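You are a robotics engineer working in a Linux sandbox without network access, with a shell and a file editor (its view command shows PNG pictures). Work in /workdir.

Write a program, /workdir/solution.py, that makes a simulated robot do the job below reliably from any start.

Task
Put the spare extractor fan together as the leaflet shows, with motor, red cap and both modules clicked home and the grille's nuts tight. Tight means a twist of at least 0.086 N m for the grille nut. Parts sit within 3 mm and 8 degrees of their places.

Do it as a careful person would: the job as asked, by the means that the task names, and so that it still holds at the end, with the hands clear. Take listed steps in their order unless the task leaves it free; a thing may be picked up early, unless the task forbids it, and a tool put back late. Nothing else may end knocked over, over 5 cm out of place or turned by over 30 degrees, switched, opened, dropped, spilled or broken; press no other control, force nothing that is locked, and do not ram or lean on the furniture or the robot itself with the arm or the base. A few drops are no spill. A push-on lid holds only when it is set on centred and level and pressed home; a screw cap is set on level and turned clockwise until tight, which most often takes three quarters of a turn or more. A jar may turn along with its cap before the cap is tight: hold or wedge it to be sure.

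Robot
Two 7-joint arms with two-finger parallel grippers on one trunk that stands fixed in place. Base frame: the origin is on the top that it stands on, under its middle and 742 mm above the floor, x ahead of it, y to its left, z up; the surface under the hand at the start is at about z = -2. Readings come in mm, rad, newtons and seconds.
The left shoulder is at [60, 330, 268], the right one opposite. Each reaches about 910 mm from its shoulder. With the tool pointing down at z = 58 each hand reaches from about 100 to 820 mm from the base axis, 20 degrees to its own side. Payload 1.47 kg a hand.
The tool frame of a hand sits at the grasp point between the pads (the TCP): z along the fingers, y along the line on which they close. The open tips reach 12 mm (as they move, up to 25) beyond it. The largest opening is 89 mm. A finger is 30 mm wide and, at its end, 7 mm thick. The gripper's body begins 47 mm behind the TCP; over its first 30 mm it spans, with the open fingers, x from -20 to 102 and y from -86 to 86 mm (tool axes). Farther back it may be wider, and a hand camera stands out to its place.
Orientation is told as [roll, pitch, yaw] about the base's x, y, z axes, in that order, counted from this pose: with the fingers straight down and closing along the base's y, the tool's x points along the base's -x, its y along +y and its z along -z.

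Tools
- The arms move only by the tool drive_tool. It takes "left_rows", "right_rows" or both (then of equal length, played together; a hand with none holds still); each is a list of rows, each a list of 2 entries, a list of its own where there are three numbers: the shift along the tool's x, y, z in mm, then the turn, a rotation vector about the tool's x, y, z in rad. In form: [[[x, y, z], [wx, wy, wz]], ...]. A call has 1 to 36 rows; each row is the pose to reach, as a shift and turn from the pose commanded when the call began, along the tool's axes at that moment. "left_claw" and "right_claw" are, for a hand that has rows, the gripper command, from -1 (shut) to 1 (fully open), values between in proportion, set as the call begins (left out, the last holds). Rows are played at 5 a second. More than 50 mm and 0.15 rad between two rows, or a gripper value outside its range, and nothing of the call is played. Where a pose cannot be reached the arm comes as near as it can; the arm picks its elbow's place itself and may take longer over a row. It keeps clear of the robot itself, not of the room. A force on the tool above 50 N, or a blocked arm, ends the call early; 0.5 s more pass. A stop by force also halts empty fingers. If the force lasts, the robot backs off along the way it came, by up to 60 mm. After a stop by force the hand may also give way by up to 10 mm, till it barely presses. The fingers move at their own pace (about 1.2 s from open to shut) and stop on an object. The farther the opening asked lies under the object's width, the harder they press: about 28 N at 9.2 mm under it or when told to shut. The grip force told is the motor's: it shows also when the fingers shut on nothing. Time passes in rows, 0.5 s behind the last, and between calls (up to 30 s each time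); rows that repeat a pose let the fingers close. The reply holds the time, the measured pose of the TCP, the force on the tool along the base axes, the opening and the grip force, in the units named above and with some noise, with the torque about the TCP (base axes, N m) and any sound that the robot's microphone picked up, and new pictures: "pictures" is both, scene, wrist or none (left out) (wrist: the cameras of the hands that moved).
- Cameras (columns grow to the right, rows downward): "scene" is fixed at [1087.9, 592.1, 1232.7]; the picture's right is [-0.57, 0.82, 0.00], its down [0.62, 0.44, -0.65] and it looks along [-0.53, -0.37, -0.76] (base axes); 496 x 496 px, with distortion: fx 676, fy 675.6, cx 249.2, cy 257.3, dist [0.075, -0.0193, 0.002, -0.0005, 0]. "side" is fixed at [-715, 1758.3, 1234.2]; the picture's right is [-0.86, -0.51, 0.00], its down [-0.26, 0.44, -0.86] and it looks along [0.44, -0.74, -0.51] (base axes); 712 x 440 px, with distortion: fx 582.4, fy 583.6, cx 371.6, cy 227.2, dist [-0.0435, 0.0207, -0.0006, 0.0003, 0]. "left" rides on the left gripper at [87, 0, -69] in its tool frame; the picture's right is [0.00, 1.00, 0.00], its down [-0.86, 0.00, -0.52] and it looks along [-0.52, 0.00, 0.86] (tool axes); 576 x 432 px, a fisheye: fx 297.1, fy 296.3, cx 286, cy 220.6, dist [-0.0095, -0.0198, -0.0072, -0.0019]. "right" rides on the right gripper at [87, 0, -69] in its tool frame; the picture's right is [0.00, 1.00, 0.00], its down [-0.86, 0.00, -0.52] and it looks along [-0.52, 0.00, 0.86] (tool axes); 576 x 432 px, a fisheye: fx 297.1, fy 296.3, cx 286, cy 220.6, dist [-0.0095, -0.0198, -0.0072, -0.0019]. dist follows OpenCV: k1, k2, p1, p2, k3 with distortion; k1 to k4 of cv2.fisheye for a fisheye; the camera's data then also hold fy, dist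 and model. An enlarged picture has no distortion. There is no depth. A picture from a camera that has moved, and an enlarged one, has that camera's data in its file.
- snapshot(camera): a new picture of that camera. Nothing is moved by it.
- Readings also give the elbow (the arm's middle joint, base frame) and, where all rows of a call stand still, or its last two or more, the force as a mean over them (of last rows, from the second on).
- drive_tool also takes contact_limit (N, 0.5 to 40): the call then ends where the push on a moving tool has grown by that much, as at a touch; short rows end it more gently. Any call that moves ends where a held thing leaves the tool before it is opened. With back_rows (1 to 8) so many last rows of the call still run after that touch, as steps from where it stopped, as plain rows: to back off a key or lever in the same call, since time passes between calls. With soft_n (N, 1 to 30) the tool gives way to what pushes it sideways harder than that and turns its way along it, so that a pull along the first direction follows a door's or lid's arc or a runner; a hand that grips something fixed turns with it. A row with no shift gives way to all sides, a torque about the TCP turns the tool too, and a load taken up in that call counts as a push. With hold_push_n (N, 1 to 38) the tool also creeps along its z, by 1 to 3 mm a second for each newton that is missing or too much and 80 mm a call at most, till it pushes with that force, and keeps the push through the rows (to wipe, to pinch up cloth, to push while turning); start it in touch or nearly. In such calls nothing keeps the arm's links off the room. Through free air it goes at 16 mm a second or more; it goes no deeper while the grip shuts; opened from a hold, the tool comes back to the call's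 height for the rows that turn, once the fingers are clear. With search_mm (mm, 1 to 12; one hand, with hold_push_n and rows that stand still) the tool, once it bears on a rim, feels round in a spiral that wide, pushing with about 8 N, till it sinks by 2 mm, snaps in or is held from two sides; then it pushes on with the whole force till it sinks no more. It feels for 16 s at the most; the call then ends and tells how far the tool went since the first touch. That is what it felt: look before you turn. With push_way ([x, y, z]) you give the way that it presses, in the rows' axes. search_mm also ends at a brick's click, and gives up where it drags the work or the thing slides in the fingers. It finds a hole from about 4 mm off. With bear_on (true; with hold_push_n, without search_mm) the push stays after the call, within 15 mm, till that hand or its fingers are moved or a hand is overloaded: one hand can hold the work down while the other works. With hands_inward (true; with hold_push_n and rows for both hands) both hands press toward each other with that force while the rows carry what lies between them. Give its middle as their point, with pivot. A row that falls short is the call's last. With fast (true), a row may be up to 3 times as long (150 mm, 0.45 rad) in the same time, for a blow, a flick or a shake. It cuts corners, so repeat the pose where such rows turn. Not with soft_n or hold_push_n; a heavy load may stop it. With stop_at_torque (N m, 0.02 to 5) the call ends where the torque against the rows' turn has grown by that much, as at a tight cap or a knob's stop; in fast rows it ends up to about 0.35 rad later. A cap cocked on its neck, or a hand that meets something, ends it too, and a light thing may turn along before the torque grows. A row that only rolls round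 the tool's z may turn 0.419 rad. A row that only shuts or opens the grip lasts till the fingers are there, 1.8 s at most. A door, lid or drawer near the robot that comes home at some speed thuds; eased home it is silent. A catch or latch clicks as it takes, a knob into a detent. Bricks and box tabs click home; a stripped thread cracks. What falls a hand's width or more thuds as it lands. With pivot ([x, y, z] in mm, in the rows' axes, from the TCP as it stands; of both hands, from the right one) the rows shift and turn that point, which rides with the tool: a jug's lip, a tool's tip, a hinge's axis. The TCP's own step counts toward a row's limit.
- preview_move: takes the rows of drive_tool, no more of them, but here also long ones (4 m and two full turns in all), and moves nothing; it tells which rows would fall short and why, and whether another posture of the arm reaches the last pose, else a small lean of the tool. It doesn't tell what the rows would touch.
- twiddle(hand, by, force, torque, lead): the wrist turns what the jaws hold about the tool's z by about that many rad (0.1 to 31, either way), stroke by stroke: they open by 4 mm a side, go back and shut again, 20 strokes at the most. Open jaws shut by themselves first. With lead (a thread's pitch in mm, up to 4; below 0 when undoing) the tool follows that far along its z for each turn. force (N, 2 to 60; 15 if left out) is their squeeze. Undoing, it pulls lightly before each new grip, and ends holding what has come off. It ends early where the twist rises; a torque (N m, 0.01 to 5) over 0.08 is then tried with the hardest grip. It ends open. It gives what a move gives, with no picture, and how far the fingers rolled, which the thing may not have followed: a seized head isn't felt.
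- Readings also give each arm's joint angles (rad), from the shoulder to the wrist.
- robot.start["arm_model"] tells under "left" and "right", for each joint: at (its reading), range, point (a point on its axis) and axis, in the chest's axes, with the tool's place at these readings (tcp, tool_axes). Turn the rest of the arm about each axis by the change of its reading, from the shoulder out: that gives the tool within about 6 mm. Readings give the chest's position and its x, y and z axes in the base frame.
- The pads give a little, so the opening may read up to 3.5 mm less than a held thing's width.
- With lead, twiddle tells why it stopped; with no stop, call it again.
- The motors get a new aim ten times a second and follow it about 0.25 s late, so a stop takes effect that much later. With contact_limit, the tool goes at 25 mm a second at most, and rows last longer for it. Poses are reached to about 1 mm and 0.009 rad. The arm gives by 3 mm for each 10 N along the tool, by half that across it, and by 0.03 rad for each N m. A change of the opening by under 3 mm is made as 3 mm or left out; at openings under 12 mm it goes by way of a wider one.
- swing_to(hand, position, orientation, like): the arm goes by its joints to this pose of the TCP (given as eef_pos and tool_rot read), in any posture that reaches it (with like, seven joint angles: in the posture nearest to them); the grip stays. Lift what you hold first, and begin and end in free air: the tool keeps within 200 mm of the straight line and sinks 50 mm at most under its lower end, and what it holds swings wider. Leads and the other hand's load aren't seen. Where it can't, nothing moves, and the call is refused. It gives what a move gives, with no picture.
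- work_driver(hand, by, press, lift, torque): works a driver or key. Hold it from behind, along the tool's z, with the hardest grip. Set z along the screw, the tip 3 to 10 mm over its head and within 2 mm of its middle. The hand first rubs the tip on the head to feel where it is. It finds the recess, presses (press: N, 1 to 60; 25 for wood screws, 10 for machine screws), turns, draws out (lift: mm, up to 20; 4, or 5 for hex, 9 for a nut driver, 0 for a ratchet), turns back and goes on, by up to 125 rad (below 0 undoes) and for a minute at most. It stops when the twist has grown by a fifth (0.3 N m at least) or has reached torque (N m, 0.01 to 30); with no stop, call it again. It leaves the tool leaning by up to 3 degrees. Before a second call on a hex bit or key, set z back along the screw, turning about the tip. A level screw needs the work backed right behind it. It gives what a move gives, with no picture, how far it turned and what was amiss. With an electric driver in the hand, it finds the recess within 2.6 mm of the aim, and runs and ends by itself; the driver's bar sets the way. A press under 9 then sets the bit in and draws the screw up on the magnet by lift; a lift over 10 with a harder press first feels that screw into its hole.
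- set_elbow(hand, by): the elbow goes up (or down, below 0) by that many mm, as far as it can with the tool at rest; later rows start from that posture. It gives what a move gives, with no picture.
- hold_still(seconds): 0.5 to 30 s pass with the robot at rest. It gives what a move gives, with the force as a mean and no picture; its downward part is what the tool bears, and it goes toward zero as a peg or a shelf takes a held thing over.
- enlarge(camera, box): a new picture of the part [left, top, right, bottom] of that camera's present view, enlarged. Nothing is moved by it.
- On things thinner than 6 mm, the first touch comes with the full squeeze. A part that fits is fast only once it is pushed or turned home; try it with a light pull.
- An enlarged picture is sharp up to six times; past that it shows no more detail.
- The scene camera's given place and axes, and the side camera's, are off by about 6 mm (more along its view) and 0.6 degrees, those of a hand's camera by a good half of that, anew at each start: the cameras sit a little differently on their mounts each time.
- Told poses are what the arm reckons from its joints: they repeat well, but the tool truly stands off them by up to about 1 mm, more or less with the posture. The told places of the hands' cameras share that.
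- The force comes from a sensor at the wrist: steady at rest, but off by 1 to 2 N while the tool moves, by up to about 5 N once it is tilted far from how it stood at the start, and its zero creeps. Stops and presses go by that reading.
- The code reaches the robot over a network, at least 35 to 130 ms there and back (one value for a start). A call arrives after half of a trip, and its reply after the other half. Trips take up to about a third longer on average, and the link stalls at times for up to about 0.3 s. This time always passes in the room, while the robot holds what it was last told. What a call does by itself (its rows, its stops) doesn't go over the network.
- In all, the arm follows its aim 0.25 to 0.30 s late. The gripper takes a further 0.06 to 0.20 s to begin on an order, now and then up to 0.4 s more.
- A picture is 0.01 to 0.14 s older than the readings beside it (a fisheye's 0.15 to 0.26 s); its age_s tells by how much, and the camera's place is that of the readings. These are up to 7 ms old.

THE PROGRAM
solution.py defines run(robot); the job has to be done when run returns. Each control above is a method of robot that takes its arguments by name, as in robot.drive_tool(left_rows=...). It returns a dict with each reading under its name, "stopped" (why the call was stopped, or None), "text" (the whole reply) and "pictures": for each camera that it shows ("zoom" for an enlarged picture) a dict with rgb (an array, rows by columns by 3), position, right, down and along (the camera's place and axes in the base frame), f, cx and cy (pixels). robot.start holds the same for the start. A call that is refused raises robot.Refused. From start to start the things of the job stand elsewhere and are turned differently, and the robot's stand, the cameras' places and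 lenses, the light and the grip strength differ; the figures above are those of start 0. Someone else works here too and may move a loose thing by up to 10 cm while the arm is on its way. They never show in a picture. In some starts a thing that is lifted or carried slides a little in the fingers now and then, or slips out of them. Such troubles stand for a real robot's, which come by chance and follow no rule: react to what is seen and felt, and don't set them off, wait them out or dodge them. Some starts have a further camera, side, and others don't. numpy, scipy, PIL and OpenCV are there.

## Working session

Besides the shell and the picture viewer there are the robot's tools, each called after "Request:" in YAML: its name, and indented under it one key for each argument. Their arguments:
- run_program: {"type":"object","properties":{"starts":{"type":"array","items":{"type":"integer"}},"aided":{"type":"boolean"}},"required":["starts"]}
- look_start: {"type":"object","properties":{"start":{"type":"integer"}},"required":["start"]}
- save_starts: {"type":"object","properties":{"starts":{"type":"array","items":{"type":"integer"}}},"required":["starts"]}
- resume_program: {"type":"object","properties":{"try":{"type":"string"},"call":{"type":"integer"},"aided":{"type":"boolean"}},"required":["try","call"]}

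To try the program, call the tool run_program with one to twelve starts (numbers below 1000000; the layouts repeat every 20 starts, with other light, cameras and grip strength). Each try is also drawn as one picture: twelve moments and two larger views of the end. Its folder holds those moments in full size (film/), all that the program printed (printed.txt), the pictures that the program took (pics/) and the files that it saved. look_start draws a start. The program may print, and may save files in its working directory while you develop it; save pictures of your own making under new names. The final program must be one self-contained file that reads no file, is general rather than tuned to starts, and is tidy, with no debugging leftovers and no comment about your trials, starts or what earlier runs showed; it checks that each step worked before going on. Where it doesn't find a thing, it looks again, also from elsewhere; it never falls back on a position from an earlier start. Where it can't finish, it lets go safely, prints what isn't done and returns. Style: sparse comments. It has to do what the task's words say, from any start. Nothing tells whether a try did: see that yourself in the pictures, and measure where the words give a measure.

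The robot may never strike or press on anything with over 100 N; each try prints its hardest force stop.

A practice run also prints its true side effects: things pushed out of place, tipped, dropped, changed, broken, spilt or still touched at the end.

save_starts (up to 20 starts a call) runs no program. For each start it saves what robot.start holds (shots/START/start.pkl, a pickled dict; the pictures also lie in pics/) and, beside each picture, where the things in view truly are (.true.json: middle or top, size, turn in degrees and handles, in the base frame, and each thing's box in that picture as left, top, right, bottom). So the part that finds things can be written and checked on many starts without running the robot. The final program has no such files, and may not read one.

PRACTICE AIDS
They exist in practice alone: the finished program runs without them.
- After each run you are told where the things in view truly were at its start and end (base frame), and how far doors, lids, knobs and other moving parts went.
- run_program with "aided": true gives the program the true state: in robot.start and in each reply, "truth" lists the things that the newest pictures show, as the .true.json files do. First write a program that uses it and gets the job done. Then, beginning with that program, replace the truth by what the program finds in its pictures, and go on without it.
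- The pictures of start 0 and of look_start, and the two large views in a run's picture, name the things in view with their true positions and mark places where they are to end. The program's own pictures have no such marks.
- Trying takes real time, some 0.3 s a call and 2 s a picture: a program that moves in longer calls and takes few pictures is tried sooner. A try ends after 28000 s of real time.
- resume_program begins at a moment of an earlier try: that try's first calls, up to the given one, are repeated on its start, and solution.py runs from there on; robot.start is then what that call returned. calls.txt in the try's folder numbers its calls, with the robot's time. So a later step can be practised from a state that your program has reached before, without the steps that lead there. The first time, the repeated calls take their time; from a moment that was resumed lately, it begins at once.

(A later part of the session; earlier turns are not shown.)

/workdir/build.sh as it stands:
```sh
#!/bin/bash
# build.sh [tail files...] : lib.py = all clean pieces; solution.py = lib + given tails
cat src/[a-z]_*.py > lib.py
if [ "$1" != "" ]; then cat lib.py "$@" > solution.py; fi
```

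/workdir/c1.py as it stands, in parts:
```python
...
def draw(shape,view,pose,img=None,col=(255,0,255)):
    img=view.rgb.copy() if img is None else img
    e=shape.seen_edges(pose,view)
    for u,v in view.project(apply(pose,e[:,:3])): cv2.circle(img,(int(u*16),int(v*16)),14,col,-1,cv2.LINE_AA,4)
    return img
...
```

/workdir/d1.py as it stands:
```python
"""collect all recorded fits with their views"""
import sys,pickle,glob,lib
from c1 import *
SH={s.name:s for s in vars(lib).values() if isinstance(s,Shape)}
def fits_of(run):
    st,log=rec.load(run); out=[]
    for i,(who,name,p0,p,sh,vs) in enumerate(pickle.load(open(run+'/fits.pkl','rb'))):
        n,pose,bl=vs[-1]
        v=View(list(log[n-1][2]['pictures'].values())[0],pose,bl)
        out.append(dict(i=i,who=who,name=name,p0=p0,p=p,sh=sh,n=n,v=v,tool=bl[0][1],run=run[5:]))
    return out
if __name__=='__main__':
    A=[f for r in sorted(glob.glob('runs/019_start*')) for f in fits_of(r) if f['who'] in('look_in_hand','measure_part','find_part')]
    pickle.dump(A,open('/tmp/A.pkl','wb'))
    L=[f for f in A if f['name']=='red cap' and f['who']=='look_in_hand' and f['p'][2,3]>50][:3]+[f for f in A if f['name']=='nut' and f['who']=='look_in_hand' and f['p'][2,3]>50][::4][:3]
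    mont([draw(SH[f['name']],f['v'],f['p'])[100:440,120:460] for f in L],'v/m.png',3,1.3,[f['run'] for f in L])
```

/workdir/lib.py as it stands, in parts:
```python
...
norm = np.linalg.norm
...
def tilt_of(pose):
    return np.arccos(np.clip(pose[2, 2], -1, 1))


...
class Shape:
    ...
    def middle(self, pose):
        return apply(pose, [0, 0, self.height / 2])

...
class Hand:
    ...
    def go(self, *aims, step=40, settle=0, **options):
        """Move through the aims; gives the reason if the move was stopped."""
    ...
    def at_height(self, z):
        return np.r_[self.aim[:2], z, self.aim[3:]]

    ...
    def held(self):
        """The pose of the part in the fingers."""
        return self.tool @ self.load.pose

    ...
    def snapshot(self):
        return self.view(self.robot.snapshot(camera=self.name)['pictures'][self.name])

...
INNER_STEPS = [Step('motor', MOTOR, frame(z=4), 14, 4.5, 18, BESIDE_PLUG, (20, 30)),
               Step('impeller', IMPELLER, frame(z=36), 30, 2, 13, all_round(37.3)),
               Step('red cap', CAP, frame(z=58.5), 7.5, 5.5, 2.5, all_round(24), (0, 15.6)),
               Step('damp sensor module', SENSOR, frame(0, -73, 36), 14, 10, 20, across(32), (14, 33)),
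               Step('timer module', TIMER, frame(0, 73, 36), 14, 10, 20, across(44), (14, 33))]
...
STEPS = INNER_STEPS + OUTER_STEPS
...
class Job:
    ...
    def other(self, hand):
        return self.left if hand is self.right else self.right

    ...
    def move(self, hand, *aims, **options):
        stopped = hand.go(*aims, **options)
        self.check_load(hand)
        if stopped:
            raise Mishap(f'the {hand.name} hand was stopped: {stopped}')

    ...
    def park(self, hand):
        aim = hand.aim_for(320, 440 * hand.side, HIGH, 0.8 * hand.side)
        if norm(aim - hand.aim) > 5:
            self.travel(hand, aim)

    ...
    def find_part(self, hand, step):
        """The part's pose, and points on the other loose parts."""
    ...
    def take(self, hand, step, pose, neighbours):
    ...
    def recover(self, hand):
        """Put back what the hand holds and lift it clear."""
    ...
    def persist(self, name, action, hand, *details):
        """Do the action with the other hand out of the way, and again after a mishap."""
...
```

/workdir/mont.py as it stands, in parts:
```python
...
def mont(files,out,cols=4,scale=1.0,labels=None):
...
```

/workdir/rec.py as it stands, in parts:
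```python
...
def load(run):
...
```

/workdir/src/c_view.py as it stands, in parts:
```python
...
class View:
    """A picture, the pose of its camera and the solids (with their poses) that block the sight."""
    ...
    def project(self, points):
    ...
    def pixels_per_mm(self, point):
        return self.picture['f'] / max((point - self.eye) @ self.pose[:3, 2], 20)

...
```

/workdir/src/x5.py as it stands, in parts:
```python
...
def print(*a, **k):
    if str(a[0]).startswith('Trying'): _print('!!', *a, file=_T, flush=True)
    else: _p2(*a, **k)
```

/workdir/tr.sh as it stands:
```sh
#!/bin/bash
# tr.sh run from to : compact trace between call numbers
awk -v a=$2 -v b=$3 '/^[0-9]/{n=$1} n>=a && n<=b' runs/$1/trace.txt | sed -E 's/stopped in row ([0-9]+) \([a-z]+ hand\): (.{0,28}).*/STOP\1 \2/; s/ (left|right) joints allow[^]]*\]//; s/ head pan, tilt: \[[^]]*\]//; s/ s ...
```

```bash
cd /workdir && for s in 1 3 6 8; do python3 sm.py 021_start$s | grep -v "^$" | sed -n '1p;3,9p' | cut -c1-330; done
```

```text
##### 021_start1
[30] motor: p.99 | G[0,0,20] m.93 m.93 m.92 m.92 l.97 THUD(-1N z145.6) 
!! Trying the motor again: TEST drop at 0.1. recover: 
[50] motor: h.69 h.70 i.27(f17 t106) i.26(f18 t177) i.38(f19 t107) i.30(f20 t152) h.94 i.00(f22 t121) i.36(f23 t107) i.35(f24 t148) i.21(f25 t132) h.94 i.34(f27 t45) i.34(f28 t140) i.39(f29 t140) i.16(f30 t168) h.79 i.23(f32 t23) i.44(f33 t107) i.39(f34 t136) i.30(f35 t32) h.94 i.35(f37 t103) i.32(f38 t133) i.33(f39 t163) i.24(f
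!! GIVEUP the motor was not found recover: 
[256] impeller: p.86 | G[0,0,40] m.88 m.88 m.89 m.89 l.94 
!! Trying the impeller again: TEST drop at 0.6. recover: 
[275] impeller: h.91 i.71(f48 t0) | G[0,0,-104] m.93 m.93 m.93 m.93 l.93 | l.87 h.89 h=-9.4 p8:-18.0/7N p8s:-19.5/7N l.89 h.90 p8:-19.6/8N p8s:-20.6/8N l.59 l.60 l.59 l.59 l.17 l.55 l.41 l.50 l.59 l.21 l.55 l.50 l.50 l.63 l.56 l.30 l.37 l.16 l.12 l.33 l.32 l.41 l.59 l.56 l.21 l.31 l.13 l.15 l.48 l.47 l.39 l.27 l.28 l.32 l.29 l.1
##### 021_start3
[30] motor: p.99 | G[0,0,26] m.99 m.99 m.99 m.99 l.97 
!! Trying the motor again: TEST drop at 0.4. recover: 
[50] motor: h.89 i.33(f16 t44) i.35(f17 t128) i.37(f18 t113) i.39(f19 t123) h.98 i.29(f21 t143) i.37(f22 t103) i.34(f23 t135) i.32(f24 t127) h.92 i.72(f26 t90) | G[0,-13,-82] m.72 m.72 m.76 m.75 
[146] set_upright: STOP@151(arm was blocked (hand on somet) p2:/1N h.93 i.71(f32 t0) | G[0,0,29] m.90 m.89 m.92 m.92 l1.00 | 
!! Trying the motor again: the left hand was stopped: out of reach. recover: 
!! While putting a part back: the left hand was stopped: out of reach. THUD(-1N z154.8) 
[179] motor: 
##### 021_start6
[30] motor: p.15 p.98 | G[0,0,147] m.94 m.94 m.64 m.80 l.94 
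!! Trying the motor again: TEST drop at 0.5. recover: 
[51] motor: h.78 i.94(f17 t0) | G[0,0,15] m.99 m.99 m.94 m.94 l.93 | l.99 h.89 p4:/3N h=1.8 p15:1.5/14N | p4:14.0/4N p15:13.9/15N SNAP(22N z52.7) 
[95] impeller: p.86 | G[0,0,33] m.89 m.89 m.89 m.89 l.93 
!! Trying the impeller again: TEST drop at 0.2. recover: 
[113] impeller: h.81 i.25(f32 t28) h.66 h.66 i.17(f35 t37) h.78 i.25(f37 t43) h.69 h.69 i.27(f40 t32) h.71 h.70 i.26(f43 t29) 
!! GIVEUP the impeller was not found recover: 
##### 021_start8
[30] motor: p.25 p.98 | G[0,0,153] m.95 m.96 m.93 m.98 l.99 
!! Trying the motor again: TEST drop at 0.4. recover: 
[51] motor: h.83 i.46(f17 t140) i.22(f18 t162) i.29(f19 t106) i.30(f20 t178) h.72 i.69(f22 t90) | G[0,0,72] m.97 m.96 m.98 m.98 
[118] set_upright: STOP@121(force on the tool changed by a) p2:/1N h.71 h.71 i.33(f29 t65) i.00(f30 t180) i.48(f31 t105) i.61(f32 t106) h.81 i.43(f34 t103) i.31(f35 t134) i.27(f36 t40) i.56(f37 t100) h.88 i.26(f39 t133) i.38(f40 t140) i.30(f41 t131) i.29(f42 t53) h.77 i.00(f44 t165) i.23(f45 t170) i.51(f46 t111) i.60(f47 t106) h
!! GIVEUP the motor was not found recover: 
[340] impeller: p.86 | G[0,0,39] m.88 m.88 m.89 m.88 l.97 
!! Trying the impeller again: TEST drop at 0.5. recover: 
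```

```bash
cd /workdir && cat > d9.py <<'EOF'
"""collect inspections with truth -> /tmp/C.pkl"""
from d1 import *
TN={'motor':'fan motor','impeller':'fan impeller','red cap':'impeller cap','timer module':'timer module','damp sensor module':'damp sensor module','grille':'fan grille','nut':'grille nut'}
C=[]
for run in sys.argv[1:]:
    st,log=rec.load('runs/'+run); seen=[]
    for i,(who,name,p0,p,sh,vs) in enumerate(pickle.load(open(f'runs/{run}/fits.pkl','rb'))):
        if who!='inspect': continue
        V=[View(list(log[n-1][2]['pictures'].values())[0],pose,bl) for n,pose,bl in vs]
        T=[t for n,_,_ in vs for t in log[n-1][2].get('truth',[]) if t['name']==TN[name]]
        m=SH[name].middle(p0); t=min(T,key=lambda t:norm(m-t['centre'])) if T else None
        if t and norm(m[:2]-t['centre'][:2])>45+SH[name].size/3: t=None
        key=(name,tuple(t['centre']) if t else tuple((m/20).round()))
        if key in seen: continue
        seen.append(key); C.append(dict(run=run[-2:],i=i,name=name,p0=p0,p=p,sh=sh,V=V,t=t))
pickle.dump(C,open('/tmp/C.pkl','wb'))
for name in TN:
    S=SH[name]; print(name)
    print('  true:',*[f"{k}:{len(c['V'])}v g{norm(S.middle(c['p0'])-c['t']['centre']):.0f} e{norm(S.middle(c['p'])-c['t']['centre']):.0f} t{c['t']['tilt']}/{np.degrees(tilt_of(c['p'])):.0f} {c['sh']:.2f} |" for k,c in enumerate(C) if c['name']==name and c['t']])
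    print('  false:',*sorted([f"{c['sh']:.2f}" for c in C if c['name']==name and not c['t']])[::-1][:8])
EOF
python3 d9.py 021_start1 021_start3 021_start6 021_start8
```

```text
motor
  true: 38:2v g18 e4 t90/90 0.72 | 39:2v g6 e3 t0/0 0.71 | 51:2v g23 e2 t0/0 0.94 | 78:3v g20 e66 t90/140 0.46 | 82:3v g74 e66 t107/65 0.33 |
  false: 0.39 0.39 0.38 0.37 0.37 0.36 0.35 0.35
impeller
  true: 15:3v g7 e1 t0/0 0.71 | 16:3v g6 e1 t0/0 0.67 | 17:3v g7 e1 t0/0 0.69 | 18:3v g7 e1 t0/0 0.71 | 84:2v g8 e1 t15/15 0.79 | 85:2v g8 e0 t15/15 0.74 | 86:3v g7 e1 t15/15 0.75 | 87:3v g7 e0 t15/15 0.72 |
  false: 0.25
red cap
  true: 19:2v g2 e3 t0/33 0.58 |
  false: 0.32
timer module
  true: 24:3v g11 e1 t90/91 0.67 | 25:3v g12 e2 t90/92 0.59 | 55:2v g2 e1 t0/0 0.91 | 56:2v g1 e0 t0/0 0.95 | 91:2v g5 e1 t180/179 0.80 |
  false: 0.71 0.48
damp sensor module
  true: 20:2v g12 e1 t48/47 0.69 | 21:2v g13 e1 t55/54 0.58 | 22:3v g3 e2 t180/90 0.65 | 54:2v g26 e57 t27/95 0.62 | 89:3v g16 e2 t90/89 0.70 |
  false: 0.89 0.59
grille
  true: 27:2v g33 e1 t20/21 0.89 | 28:2v g33 e6 t21/25 0.41 | 40:2v g10 e1 t7/6 0.92 | 41:2v g12 e1 t7/6 0.92 | 42:2v g10 e1 t7/6 0.94 | 57:2v g6 e1 t4/4 0.89 | 58:2v g6 e1 t4/4 0.89 | 59:2v g6 e1 t4/4 0.89 | 60:2v g6 e1 t4/4 0.90 | 92:2v g5 e2 t3/3 0.88 | 93:2v g5 e1 t3/3 0.90 | 94:2v g4 e1 t3/3 0.89 |
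  false: 0.33
nut
  true: 43:2v g34 e2 t7/174 0.64 | 48:2v g34 e1 t7/173 0.75 | 61:2v g31 e1 t87/87 0.87 | 62:2v g34 e11 t87/172 0.55 | 66:2v g30 e1 t87/88 0.86 | 67:2v g31 e1 t87/89 0.79 | 98:2v g13 e36 t0/70 0.51 | 99:2v g4 e26 t0/173 0.44 | 100:2v g4 e2 t0/1 0.58 | 101:2v g6 e7 t0/114 0.45 | 103:2v g47 e52 t91/120 0.00 | 113:2v g20 e7 t0/1 0.49 |
  false: 0.58 0.58 0.57 0.55 0.51 0.51 0.51 0.50
```

```bash
cd /workdir && cat > src/x6.py <<'EOF'


def _run(robot):
    job = Job(robot)
    for hand in (job.right, job.left):
        job.persist('calibration', job.calibrate, hand)
    for step in [STEPS[k] for k in (2, 3, 4, 0, 1, 6, 5)]:
        hand = job.left if step in INNER_STEPS else job.right
        out = []
        try:
            job.park(job.other(hand))
            for h in (14, 24, 36, 50, 70):
                job.take(hand, step, *job.find_part(hand, step))
                job.move(hand, hand.at_height(hand.aim[2] + h), step=25)
                at = hand.held()[:3, 3]; hand.load = None
                hand.go(hand.aim, opening=hand.opening + 8, settle=6)
                hand.go(hand.at_height(200), opening=89)
                r = robot.snapshot(camera=hand.name)
                T = [t for t in r['truth'] if t['name'].endswith(step.name.split()[-1]) and ('module' not in step.name or step.name == t['name'])]
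                t = min(T, key=lambda t: norm(np.subtract(t['centre'], at)))
                out.append(f"{h}:{norm(np.subtract(t['centre'][:2], at[:2])):.0f}/t{t['tilt']}")
                if t['tilt'] > 3: break
        except (Mishap, GiveUp, ValueError) as e:
            out.append(str(e)); job.recover(hand); job.lost_at = None
        print(step.name[:6], *out)
EOF
./build.sh src/devtail.py src/x6.py; ./tr.sh 021_start3 146 178 170 | grep -v "fit \|preview"
```

```text
146 L r1 claw=-0.37 > 283.5 170.3 23.4 | -0.003 -0.225 -1.428 F -1.03 0.01 0.5 Tz 0.03 w 39.6 g 28.0
== set_upright left
149 L r36 > 385.6 124.3 121.2 | -0.002 1.349 1.998 F -0.6 -0.3 -1.4 Tz 0.1 w 39.6 g 27.0
150 L r4 > 385.3 124.3 83.5 | 0.0 1.349 2.0 F -0.32 -0.09 -1.5 Tz 0.06 w 39.6 g 27.6
151 L r12 cl=3 > 386.2 122.9 60.6 | -0.009 1.361 1.99 F -0.2 -1.3 -3.0 Tz 0.1 w 39.6 g 27.6 the left wrist leant on something, up to 58 N hardest press of base, trunk or 
152 L r6 push=2 > 387.9 123.9 60.6 | -0.072 1.36 1.93 F -0.24 0.11 0.87 Tz 0.1 w 39.6 g 28.3 hardest press of base, trunk or arm so far: 58 N
153 L r6 push=1 > 388.1 124.0 60.7 | -0.079 1.356 1.923 F -0.54 -0.24 -0.46 Tz 0.11 w 39.6 g 28.2 hardest press of base, trunk or arm so far: 58 N
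154 L r1 claw=0.16 > 388.4 124.1 60.4 | -0.073 1.358 1.93 F 0.37 0.05 1.83 Tz 0.14 w 51.1 hardest press of base, trunk or arm so far: 58 N
155 L r15 > 384.5 124.8 218.6 | 0.002 -0.002 2.002 F -0.3 -0.2 -0.2 w 51.5 hardest press of base, trunk or arm so far: 58 N
156 L r25 claw=1.0 > 335.7 161.2 300.4 | -0.002 0.174 -0.258 F -0.47 -0.11 -0.34 w 88.6 hardest press of base, trunk or arm so far: 58 N
158 L r8 claw=1.0 > 335.7 299.8 299.6 | -0.005 0.178 0.188 F -0.69 0.1 -0.18 w 88.6 hardest press of base, trunk or arm so far: 58 N
161 L r11 claw=1.0 > 310.0 112.1 189.8 | 0.0 -0.002 -0.002 F -0.08 -0.08 -0.95 w 88.6 hardest press of base, trunk or arm so far: 58 N
164 L r22 claw=1.0 > 430.2 43.3 190.4 | 0.0 0.004 2.094 F -0.71 -0.07 -0.19 w 88.6 hardest press of base, trunk or arm so far: 58 N
  # sits motor False rel 59.7 67.4 45.6 0.3 0.1 -175.7
== take left motor
  # best_grip 40 392.8 111.7 83.4 -0.3 -0.0 29.2
168 L r19 claw=1.0 > 392.2 112.7 233.0 | -0.005 0.002 0.508 F -0.61 0.08 -0.11 w 88.6 hardest press of base, trunk or arm so far: 58 N
170 L r5 > 393.8 111.7 139.2 | -0.002 0.002 0.529 F -0.54 0.05 -0.35 w 88.6 hardest press of base, trunk or arm so far: 58 N
172 L r4 claw=0.26 > 393.9 111.7 133.1 | -0.002 0.002 0.529 F -0.53 0.09 -0.21 w 55.4 hardest press of base, trunk or arm so far: 58 N
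173 L r10 cl=6 > 393.9 111.7 84.1 | -0.002 0.002 0.531 F -0.5 0.1 0.1 w 55.4 hardest press of base, trunk or arm so far: 58 N
174 L r1 claw=-0.37 > 393.8 111.7 84.1 | -0.003 0.002 0.531 F -0.58 0.14 0.18 w 40.0 g 27.9 hardest press of base, trunk or arm so far: 58 N
  # look_in_hand motor -0.2 0.3 -42.8 -0.1 -0.1 156.8
== insert left motor
176 L r32 > 340.0 47.6 137.7 | 0.0 0.002 -2.92 F -0.4 0.0 -1.3 w 40.0 g 27.6 left hand out of reach, approached as far as the arm can: row 28 (row 28: joint 6, 7 at its e
!! Trying the motor again: the left hand was stopped: out of reach.
== recover left
177 L r30 > 339.9 49.8 154.9 | 0.0 0.002 -2.92 F -0.6 0.0 -1.3 w 40.0 g 27.2 left hand out of reach, approached as far as the arm can: row 2 (row 2: joint 6, 7 at its end
!! While putting a part back: the left hand was stopped: out of reach.
178 L r1 claw=0.17 > 339.9 49.8 154.8 | 0.0 0.002 -2.929 F -0.6 -0.01 -0.44 w 52.6 heard: thud hardest press of base, trunk or arm so far: 58 N
```

Request:
run_program:
  starts: [1,8]
  aided: true

```text
start 1: the program ran to its end; ended at 757 s after 612 calls; force stops 0; side effects: none; picture: runs/022_start1/film.png
truly, at the start (base frame, mm): spare fan housing middle [336.0, -15.0, 43.0], turned -96.0 degrees; fan impeller middle [440.0, 342.0, 13.0], turned -93.0 degrees; fan grille middle [344.0, -273.0, 24.0], turned -92.0 degrees; fan motor middle [311.0, 233.0, 33.0], turned -93.0 degrees; impeller cap middle [317.0, 303.0, 10.0], turned -93.0 degrees; timer module middle [321.0, 373.0, 20.0], turned -93.0 degrees; damp sensor module middle [433.0, 226.0, 20.0], turned -93.0 degrees; grille nut middle [223.0, -219.0, 10.0], turned -92.0 degrees; grille nut middle [219.0, -319.0, 10.0], turned -92.0 degrees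; fan parts tray middle [377.0, 294.0, 4.0], turned -93.0 degrees; fan leaflet middle [614.0, -10.0, 131.0], turned -92.0 degrees; fan cover tray middle [299.0, -272.0, 4.0], turned -92.0 degrees
truly, at the end (base frame, mm): spare fan housing middle [337.0, -15.0, 43.0], turned -96.0 degrees; fan impeller middle [442.0, 343.0, 13.0], turned -101.0 degrees; fan grille middle [342.0, -274.0, 24.0], turned -87.0 degrees; fan motor middle [441.0, 213.0, 21.0], turned 112.0 degrees; impeller cap middle [312.0, 308.0, 10.0], turned -99.0 degrees; timer module middle [320.0, 373.0, 20.0], turned -95.0 degrees; damp sensor module middle [394.0, 292.0, 20.0], turned -88.0 degrees; grille nut middle [227.0, -213.0, 10.0], turned -104.0 degrees; grille nut middle [219.0, -319.0, 10.0], turned -92.0 degrees; fan cover tray middle [299.0, -272.0, 4.0], turned -92.0 degrees; fan parts tray middle [376.0, 294.0, 4.0], turned -93.0 degrees; fan leaflet middle [614.0, -10.0, 131.0], turned -92.0 degrees; folded blue t-shirt middle [542.0, -391.0, -183.0], turned -96.0 degrees; ironing tray middle [525.0, -389.0, -190.0], turned -95.0 degrees
truly, parts that move: teal welcome box left outer wall turns from 90 (shut) to 0 (open) degrees: -0 at the start, -0 to -0 on the way, -0 at the end; teal welcome box left wall top turns from 90 (shut) to 0 (open) degrees: -0 at the start, -0 to -0 on the way, -0 at the end; teal welcome box left inner wall turns from 90 (shut) to 0 (open) degrees: -0 at the start, -0 to -0 on the way, -0 at the end
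red ca 14:1/t0 24:3/t0 36:1/t0 50:1/t0 70:7/t0
damp s 14:1/t0 the damp sensor module is not where it was
timer  14:2/t0 24:1/t0 36:2/t0 50:1/t0 70:1/t0
motor 14:1/t0 24:12/t0 36:15/t0 50:12/t0 70:87/t90
impell 14:1/t0 24:1/t0 36:1/t0 50:2/t0 70:3/t0
first  14:2/t0 24:6/t0 36:0/t0 50:4/t0 70:1/t0
grille 14:2/t0 24:0/t0 36:1/t0 50:2/t0 70:1/t0
wall 939 cpu 48

start 8: the program ran to its end; ended at 823 s after 608 calls; force stops 0; side effects: none; picture: runs/022_start8/film.png
truly, at the start (base frame, mm): spare fan housing middle [330.0, 64.0, 44.0], turned -95.0 degrees; fan impeller middle [394.0, 367.0, 14.0], turned -94.0 degrees; fan grille middle [339.0, -212.0, 25.0], turned -103.0 degrees; fan motor middle [263.0, 260.0, 34.0], turned -94.0 degrees; impeller cap middle [271.0, 330.0, 11.0], turned -94.0 degrees; timer module middle [276.0, 400.0, 21.0], turned -94.0 degrees; damp sensor module middle [385.0, 252.0, 21.0], turned -94.0 degrees; grille nut middle [230.0, -136.0, 11.0], turned -103.0 degrees; grille nut middle [207.0, -233.0, 11.0], turned -103.0 degrees; fan parts tray middle [330.0, 321.0, 5.0], turned -94.0 degrees; fan cover tray middle [295.0, -202.0, 5.0], turned -103.0 degrees; fan leaflet middle [597.0, 85.0, 132.0], turned -89.0 degrees
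truly, at the end (base frame, mm): spare fan housing middle [331.0, 64.0, 44.0], turned -95.0 degrees; fan impeller middle [393.0, 366.0, 14.0], turned -102.0 degrees; fan grille middle [340.0, -206.0, 25.0], turned -99.0 degrees; fan motor middle [310.0, 258.0, 34.0], turned -94.0 degrees; impeller cap middle [271.0, 330.0, 11.0], turned -90.0 degrees; timer module middle [273.0, 401.0, 21.0], turned -95.0 degrees; damp sensor module middle [394.0, 248.0, 21.0], turned -96.0 degrees; grille nut middle [230.0, -136.0, 11.0], turned -103.0 degrees; grille nut middle [212.0, -232.0, 11.0], turned -101.0 degrees; fan cover tray middle [295.0, -202.0, 5.0], turned -103.0 degrees; fan parts tray middle [329.0, 321.0, 5.0], turned -94.0 degrees; fan leaflet middle [597.0, 85.0, 132.0], turned -89.0 degrees
red ca 14:1/t0 24:1/t0 36:1/t0 50:1/t0 70:0/t0
damp s 14:1/t0 24:1/t0 36:4/t0 50:4/t0 70:4/t0
timer  14:1/t0 24:1/t0 36:1/t0 50:1/t0 70:2/t0
motor 14:5/t0 24:10/t0 36:3/t0 50:10/t0 70:8/t0
impell 14:0/t0 24:1/t0 36:1/t0 50:1/t0 70:0/t0
first  14:4/t0 the right hand was stopped: out of reach
grille 14:0/t0 24:1/t0 36:6/t0 50:1/t0 70:2/t0
wall 993 cpu 49
```

```bash
cd /workdir && n=$(grep -n "out of reach" runs/022_start8/trace.txt | head -1 | cut -d: -f1); sed -n "$((n-9)),$((n+1))p" runs/022_start8/trace.txt | cut -c1-260; cat arm.py | head -40; python3 - <<'EOF'
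import pickle
st,log=pickle.load(open('runs/021_start3/log.pkl','rb'))
for n in (146,149,151,155,156,168,176): print(n,log[n-1][2]['left_joint angles'],log[n-1][2]['left_elbow'])
print([j['range'] for j in st['arm_model']['left']['joints']] if 'joints' in st['arm_model']['left'] else st['arm_model']['left'].keys())
EOF
```

```text
    fit 170 measure_part nut 212.5 -231.7 3.6 0.0 -0.1 -0.0 0.98
    fit 171 measure_part nut 212.5 -231.8 3.3 0.0 -0.1 -0.0 0.98
514 R  rows=6 > 213.8 -228.9 57.3 | 0.002 -0.118 -2.094 F 0.62 1.56 -0.9 Tz 0.0 w 88.5 g 0.2 t 707.0
    fit 172 measure_part nut 212.3 -232.1 3.9 -0.0 -0.0 -0.0 0.99
    fit 173 measure_part nut 212.3 -232.1 3.8 -0.0 -0.1 -0.0 0.99
516 R  rows=4 claw=-0.06 > 217.7 -227.4 55.2 | 0.016 -0.108 -2.096 F 2.14 -0.17 8.52 Tz -0.04 w 43.0 g 3.3 t 708.6
== recover right
517 R  rows=1 claw=0.24 > 218.0 -227.6 55.8 | 0.025 -0.107 -2.094 F 0.3 1.13 -0.1 Tz 0.0 w 55.3 g 0.2 t 710.5
518 R  rows=6 > 217.2 -229.1 184.7 | 0.002 -0.12 -2.093 F 0.11 0.97 -0.23 Tz -0.01 w 55.3 g 0.0 t 712.4
!! first  14:4/t0 the right hand was stopped: out of reach
519 R  rows=26 claw=1.0 > 334.7 -160.1 300.4 | 0.001 0.182 0.251 F 0.69 1.09 -0.55 Tz 0.02 w 88.9 g 0.0 t 718.2
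from c1 import *
import glob,json,pickle
st,log=rec.load('runs/009_start0')
M={k:np.array(v,float) for k,v in st['arm_model']['right'].items()}
def fk(q):
    T=np.eye(4); pts=[]
    for i in range(7):
        pts.append(apply(T,M['point'][i]))
        R=np.eye(4); R[:3,:3]=Rotation.from_rotvec(M['axis'][i]*(q[i]-M['at'][i])).as_matrix()
        T=T@frame(*M['point'][i])@R@frame(*-M['point'][i])
    t=np.eye(4); t[:3,:3]=M['tool_axes'].T; t[:3,3]=M['tcp']
    return frame(z=268)@T@t,np.array(pts)+[0,0,268]
def ik(T,q0):
    def res(q):
        t,_=fk(q); return np.r_[t[:3,3]-T[:3,3],300*Rotation.from_matrix(t[:3,:3].T@T[:3,:3]).as_rotvec(),0.5*q[2]]
    s=least_squares(res,q0,bounds=M['range'].T); return s.x,norm(s.fun[:6])
def layout(s):
    T={}
    for f in glob.glob(f'shots/{s}/pics/*.true.json'):
        d=json.load(open(f)); d=d['things'] if isinstance(d,dict) else d
        for t in d:
            k=t['name']
            if 'nut' in k and k in T and norm(np.subtract(T[k]['centre'],t['centre']))>20: k+='2'
            T.setdefault(k,t)
    return T
if __name__=='__main__':
    for r in (120,140,160,180,190,200,210,220,240,260,300,500,560,650,690,710):
        T=frame(60+r,-330,25,-1.57)@FINGERS_DOWN
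        q,e=ik(T,[0,-.3,0,2.5,0,.9,-1.5]); q2,e2=ik(T,[0,-.3,0,2.5,3,-.9,1.5])
        print(r,q,round(e,1),fk(q)[1][3],'| flip',q2,round(e2,1))
    for s in range(20):
        o=[]
        for k,t in layout(s).items():
            if any(w in k for w in('motor','impeller','module','grille','housing')):
                c=np.array(t['centre'][:2]); d=sorted([norm(c-[60,330]),norm(c-[60,-330])])
                if d[0]<240: o.append(f"{k.split()[-1]} {d[0]:.0f}/{d[1]:.0f}")
        print(s,o)
146 [0.953, -0.188, -0.325, 3.021, 0.62, 0.176, 1.738] [70.1, 345.0, 565.1]
149 [1.609, -1.532, -1.984, 2.541, -3.081, -0.105, 1.161] [119.1, 622.1, 258.1]
151 [1.621, -1.691, -2.232, 2.436, -2.902, -0.131, 0.702] [116.1, 615.2, 201.0]
155 [1.222, 0.305, -0.819, 1.791, -2.899, -1.152, 2.328] [138.1, 228.2, 537.0]
156 [1.007, 0.145, -0.557, 1.73, -3.03, -1.461, 0.169] [129.9, 272.0, 551.9]
168 [1.422, 0.459, -1.155, 1.726, -2.695, -1.25, 0.667] [130.1, 190.0, 521.0]
176 [1.73, 1.368, -1.759, 2.004, -1.833, -1.651, 3.061] [65.9, 40.0, 336.9]
dict_keys(['at', 'range', 'point', 'axis', 'slides', 'tcp', 'tool_axes'])
```

```bash
cd /workdir && cat > d10.py <<'EOF'
from d1 import *
C=pickle.load(open('/tmp/C.pkl','rb')); L=[];lab=[]
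for k in map(int,sys.argv[2:]):
    c=C[k]; S=SH[c['name']]
    for v in c['V'][:2]:
        m=np.array(c['t']['centre']) if c['t'] else S.middle(c['p']); u,w=v.project(m)[0]; h=int(S.size*1.5*v.pixels_per_mm(m))
        L.append(cv2.resize(cv2.getRectSubPix(draw(S,v,c['p']),(2*h,2*h),(float(np.clip(u,0,575)),float(np.clip(w,0,575)))),(220,220),interpolation=cv2.INTER_AREA)); lab.append(str(k))
mont(L,'v/m.png',int(sys.argv[1]),1,lab)
EOF
python3 d10.py 6 61 66 43 100 91 22 38 82 19
```

```text
(no output)
```

View /workdir/v/m.png

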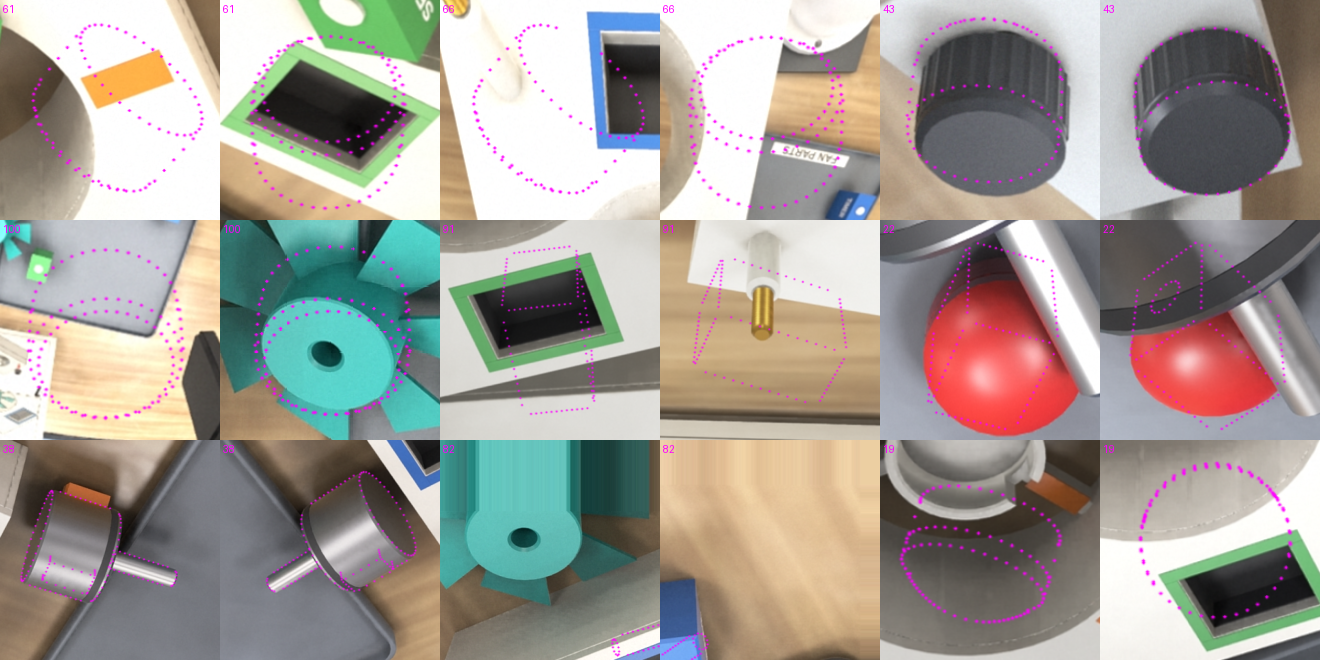

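```bash
cd /workdir && ls && wc -l src/*.py && cat src/a_geom.py src/b_models.py
```

```text
arm.py
base0.py
base1.py
build.sh
c1.py
c2.py
c3.py
c4.py
c5.py
c6.py
c7.py
cal.pkl
d1.py
d10.py
d2.py
d3.py
d4.py
d5.py
d6.py
d7.py
d8.py
d9.py
dev.py
ed.py
fitdim.py
lib.py
mont.py
pics
rec.py
runs
shots
show.py
sm.py
solution.py
src
src_bak1
src_bak2
start0
t0.py
t1.py
t2.py
t3.py
t4.py
t5.py
tr.sh
v
x0.npy
  136 src/a_geom.py
   96 src/b_models.py
  147 src/c_view.py
   92 src/d_find.py
   72 src/devtail.py
  188 src/e_hand.py
  610 src/f_job.py
    8 src/s009.py
   40 src/x1.py
   30 src/x2.py
   12 src/x3.py
   24 src/x4.py
   40 src/x5.py
   25 src/x6.py
 1520 total
"""Assemble the extractor fan: motor, impeller, cap, two modules, grille and two nuts.

Things are found by their colours, measured by fitting edge models to enlarged pictures of the
hand cameras, and put in place by touch. Lengths are in mm; a pose is a 4 x 4 matrix.
"""
from dataclasses import dataclass, field
from functools import cached_property

import cv2
import numpy as np
from scipy.ndimage import uniform_filter1d
from scipy.optimize import least_squares
from scipy.spatial import ConvexHull
from scipy.spatial.transform import Rotation

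PI = np.pi
inv = np.linalg.inv
norm = np.linalg.norm


class Mishap(Exception):
    """A step went wrong and may be tried again."""


class GiveUp(Exception):
    """The job cannot go on."""


# ---------------------------------------------------------------- geometry

def frame(x=0, y=0, z=0, yaw=0, pitch=0, roll=0):
    pose = np.eye(4)
    pose[:3, :3] = Rotation.from_euler('xyz', [roll, pitch, yaw]).as_matrix()
    pose[:3, 3] = x, y, z
    return pose


FINGERS_DOWN = frame(pitch=PI)


def apply(pose, points):
    return np.asarray(points, float) @ pose[:3, :3].T + pose[:3, 3]


def wrap(angle, period=2 * PI):
    return (angle + period / 2) % period - period / 2


def yaw_of(pose):
    return np.arctan2(pose[1, 0], pose[0, 0])


def tilt_of(pose):
    return np.arccos(np.clip(pose[2, 2], -1, 1))


def nudged(pose, change, axes=np.eye(3)):
    """The pose shifted by change[:3] and turned about its origin by change[3:], in these axes."""
    out = pose.copy()
    out[:3, :3] = Rotation.from_rotvec(axes @ change[3:]).as_matrix() @ pose[:3, :3]
    out[:3, 3] += axes @ change[:3]
    return out


def gap(a, b):
    return norm(a[:2, 3] - b[:2, 3])


def ring(r, z, x=0, y=0, n=40):
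    """Edge points of a circle, each with its tangent."""
    a = np.linspace(0, 2 * PI, n, endpoint=False)
    return np.c_[x + r * np.cos(a), y + r * np.sin(a), z + 0 * a, -np.sin(a), np.cos(a), 0 * a]


def line(a, b, n):
    way = np.subtract(b, a)
    return np.c_[a + np.linspace(0.1, 0.9, n)[:, None] * way, np.tile(way / norm(way), (n, 1))]


def corners(a, b, z, x=0, y=0):
    return np.array([[x + i * a / 2, y + j * b / 2, z] for i, j in ((-1, -1), (1, -1), (1, 1), (-1, 1))])


def outline(a, b, z, x=0, y=0, n=10):
    c = corners(a, b, z, x, y)
    return np.vstack([line(c[i - 1], c[i], n) for i in range(4)])


def box_edges(a, b, z0, z1, x=0, y=0, n=10):
    uprights = [line(p, q, n) for p, q in zip(corners(a, b, z0, x, y), corners(a, b, z1, x, y))]
    return np.vstack([outline(a, b, z0, x, y, n), outline(a, b, z1, x, y, n), *uprights])


def wall(r, z0, z1):
    """The profile of a round surface: rows of radius, height and the slope of its normal."""
    return np.array([[r, z, 0] for z in np.linspace(z0, z1, int((z1 - z0) / 2))])


def dome(r, z, least_angle):
    return np.array([[r * np.cos(a), z + r * np.sin(a), np.tan(a)] for a in np.arange(least_angle, 1.4, 0.04)])


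def contour(profile, eye):
    """Edge points where the sight from the eye grazes a round surface."""
    cosine = (profile[:, 0] + (profile[:, 1] - eye[2]) * profile[:, 2]) / (norm(eye[:2]) + 1e-9)
    grazed = (cosine > -1) & (cosine < 0.7)
    r, z, slope = np.tile(profile[grazed].T, 2)
    a = np.arctan2(eye[1], eye[0]) + np.outer([-1, 1], np.arccos(cosine[grazed])).ravel()
    points = np.c_[r * np.cos(a), r * np.sin(a), z]
    along = np.cross(np.c_[np.cos(a), np.sin(a), slope], points - eye)
    return np.c_[points, along / norm(along, axis=1)[:, None]]


def hull(*points):
    """A convex solid, given by its bounding planes."""
    return np.unique(ConvexHull(np.vstack([p[:, :3] for p in points])).equations.round(5), axis=0)


def box(a, b, z0, z1, x=0, y=0):
    return hull(corners(a, b, z0, x, y), corners(a, b, z1, x, y))


def drum(r, z0, z1, x=0, y=0):
    return hull(ring(r, z0, x, y, 24), ring(r, z1, x, y, 24))


def hidden(points, eye, solids, margin):
    """Which points lie behind one of the solids, grown by the margin, as seen from the eye."""
    out = np.zeros(len(points), bool)
    for planes in solids:
        slope = (eye - points) @ planes[:, :3].T + 1e-9
        t = (margin - points @ planes[:, :3].T - planes[:, 3]) / slope
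        out |= np.where(slope < 0, t, 0).max(1).clip(0) < np.where(slope > 0, t, 1).min(1)
    return out


# ---------------------------------------------------------------- the fan's parts

TRAY = 4
DECK = 50
LID = 78
STUD_TIP = 90
LEANING = 0.55
STUDS = ((-55, 74), (55, -74))


def hue(degrees, width):
    def cue(rgb):
        h, s, v = cv2.split(cv2.cvtColor(rgb / 255, cv2.COLOR_RGB2HSV))
        return np.clip(2 - abs(wrap(h - degrees, 360)) / width, 0, 1) * np.clip(5 * s - 1.25, 0, 1) * (v > 0.1)
    return cue


def darkness(rgb):
    return -np.log(rgb.max(2) + 10)


def yellowness(rgb):
    return np.log((rgb[..., :2].min(2) + 10) / (rgb[..., 2] + 10)).clip(0.05)


@dataclass
class Blob:
    """From above, the cue is stronger at the inner radius than at the outer one."""
    cue: callable
    height: float
    inner: float
    outer: float


@dataclass(eq=False)
class Shape:
    """A thing's looks, with its origin in the middle of its underside."""
    name: str
    radius: float
    height: float
    period: float
    blob: Blob
    edges: list
    solids: list
    profiles: list = field(default_factory=list)

    @property
    def size(self):
        return max(self.radius, self.height / 2)

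    def middle(self, pose):
        return apply(pose, [0, 0, self.height / 2])

    def seen_edges(self, pose, view):
        eye = apply(inv(pose), view.eye)
        edges = np.vstack(self.edges + [contour(profile, eye) for profile in self.profiles])
        edges = edges[~hidden(edges[:, :3], eye, self.solids, -0.15)]
        return edges[view.sees(apply(pose, edges[:, :3]))]


def module(name, length, cue):
    return Shape(name, np.hypot(length, 24) / 2, 34, PI, Blob(cue, 24, 11, length / 2 + 13),
                 [box_edges(length, 24, 0, 33, n=12), ring(5, 33.8, n=16)], [box(length, 24, 0, 33)])


def blades():
    blade = np.array([[18, -8.2, 3.5], [42.8, -13.2, 1.8], [42.8, 13.2, 10.8], [18, 8.2, 9.1]])
    return [line(*apply(frame(yaw=2 * PI * k / 7), blade[i:i + 2]), 5) for k in range(7) for i in range(3)]


HOUSING = Shape('housing', 121, DECK, 2 * PI, Blob(darkness, DECK, 42, 54),
                [outline(150, 190, DECK, n=22), ring(48, DECK), outline(53, 33, DECK + 0.4, y=73),
                 outline(41, 33, DECK + 0.4, y=-73), outline(19, 10, DECK + 0.4, x=-59.5, n=5)],
                [box(27, 190, 0, DECK, x=x) for x in (-61.5, 61.5)] + [box(150, 47, 0, DECK, y=y) for y in (-71.5, 71.5)]
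                + [drum(5, DECK, STUD_TIP, *s) for s in STUDS])
MOTOR = Shape('motor', 24, 62, 2 * PI, Blob(yellowness, 34, 4, 13),
              [ring(19.3, 0.5), ring(19, 30), ring(7, 32, n=24), ring(3.2, 62, n=12),
               box_edges(6, 8.8, 6, 24, x=-21.4, n=5)],
              [drum(20, 0.5, 29), drum(7, 29, 32), drum(4, 32, 61), box(6, 8.8, 6, 24, x=-21.4)],
              [wall(20, 4, 26), wall(4, 36, 58)])
IMPELLER = Shape('impeller', 45, 22, 2 * PI / 7, Blob(hue(174, 12), 10, 24, 52),
                 [ring(18.9, 21.7), ring(4.3, 21.5, n=20), *blades()], [drum(18.9, 0, 21.5)])
CAP = Shape('red cap', 12, 15.6, 0, Blob(hue(357, 9), 8, 10, 16),
            [ring(12, 0.6), ring(12.1, 8.1), ring(12, 11.1)],
            [hull(ring(12, 0.6), ring(12, 11.1), ring(7, 15.2), ring(2, 16.5))],
            [wall(12, 1, 10), dome(14.8, 2.35, 0.75)])
TIMER = module('timer module', 44, hue(217, 12))
SENSOR = module('damp sensor module', 32, hue(122, 16))
GRILLE = Shape('grille', 121, 44, PI, Blob(darkness, 28, 46, 54),
               [outline(150, 190, 28, n=30), ring(49.5, 28)] + [ring(3.6, 28, *s, n=12) for s in STUDS],
               [box(150, 190, 0, 28), drum(20, 28, 44)])
NUT = Shape('nut', 13, 16, 0, Blob(darkness, 8, 11, 17),
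            [ring(13, 0.2), ring(13, 14.5), ring(11.5, 16)], [hull(ring(13, 0.2), ring(13, 14.5), ring(11.5, 16))],
            [wall(13.3, 2, 13)])
```

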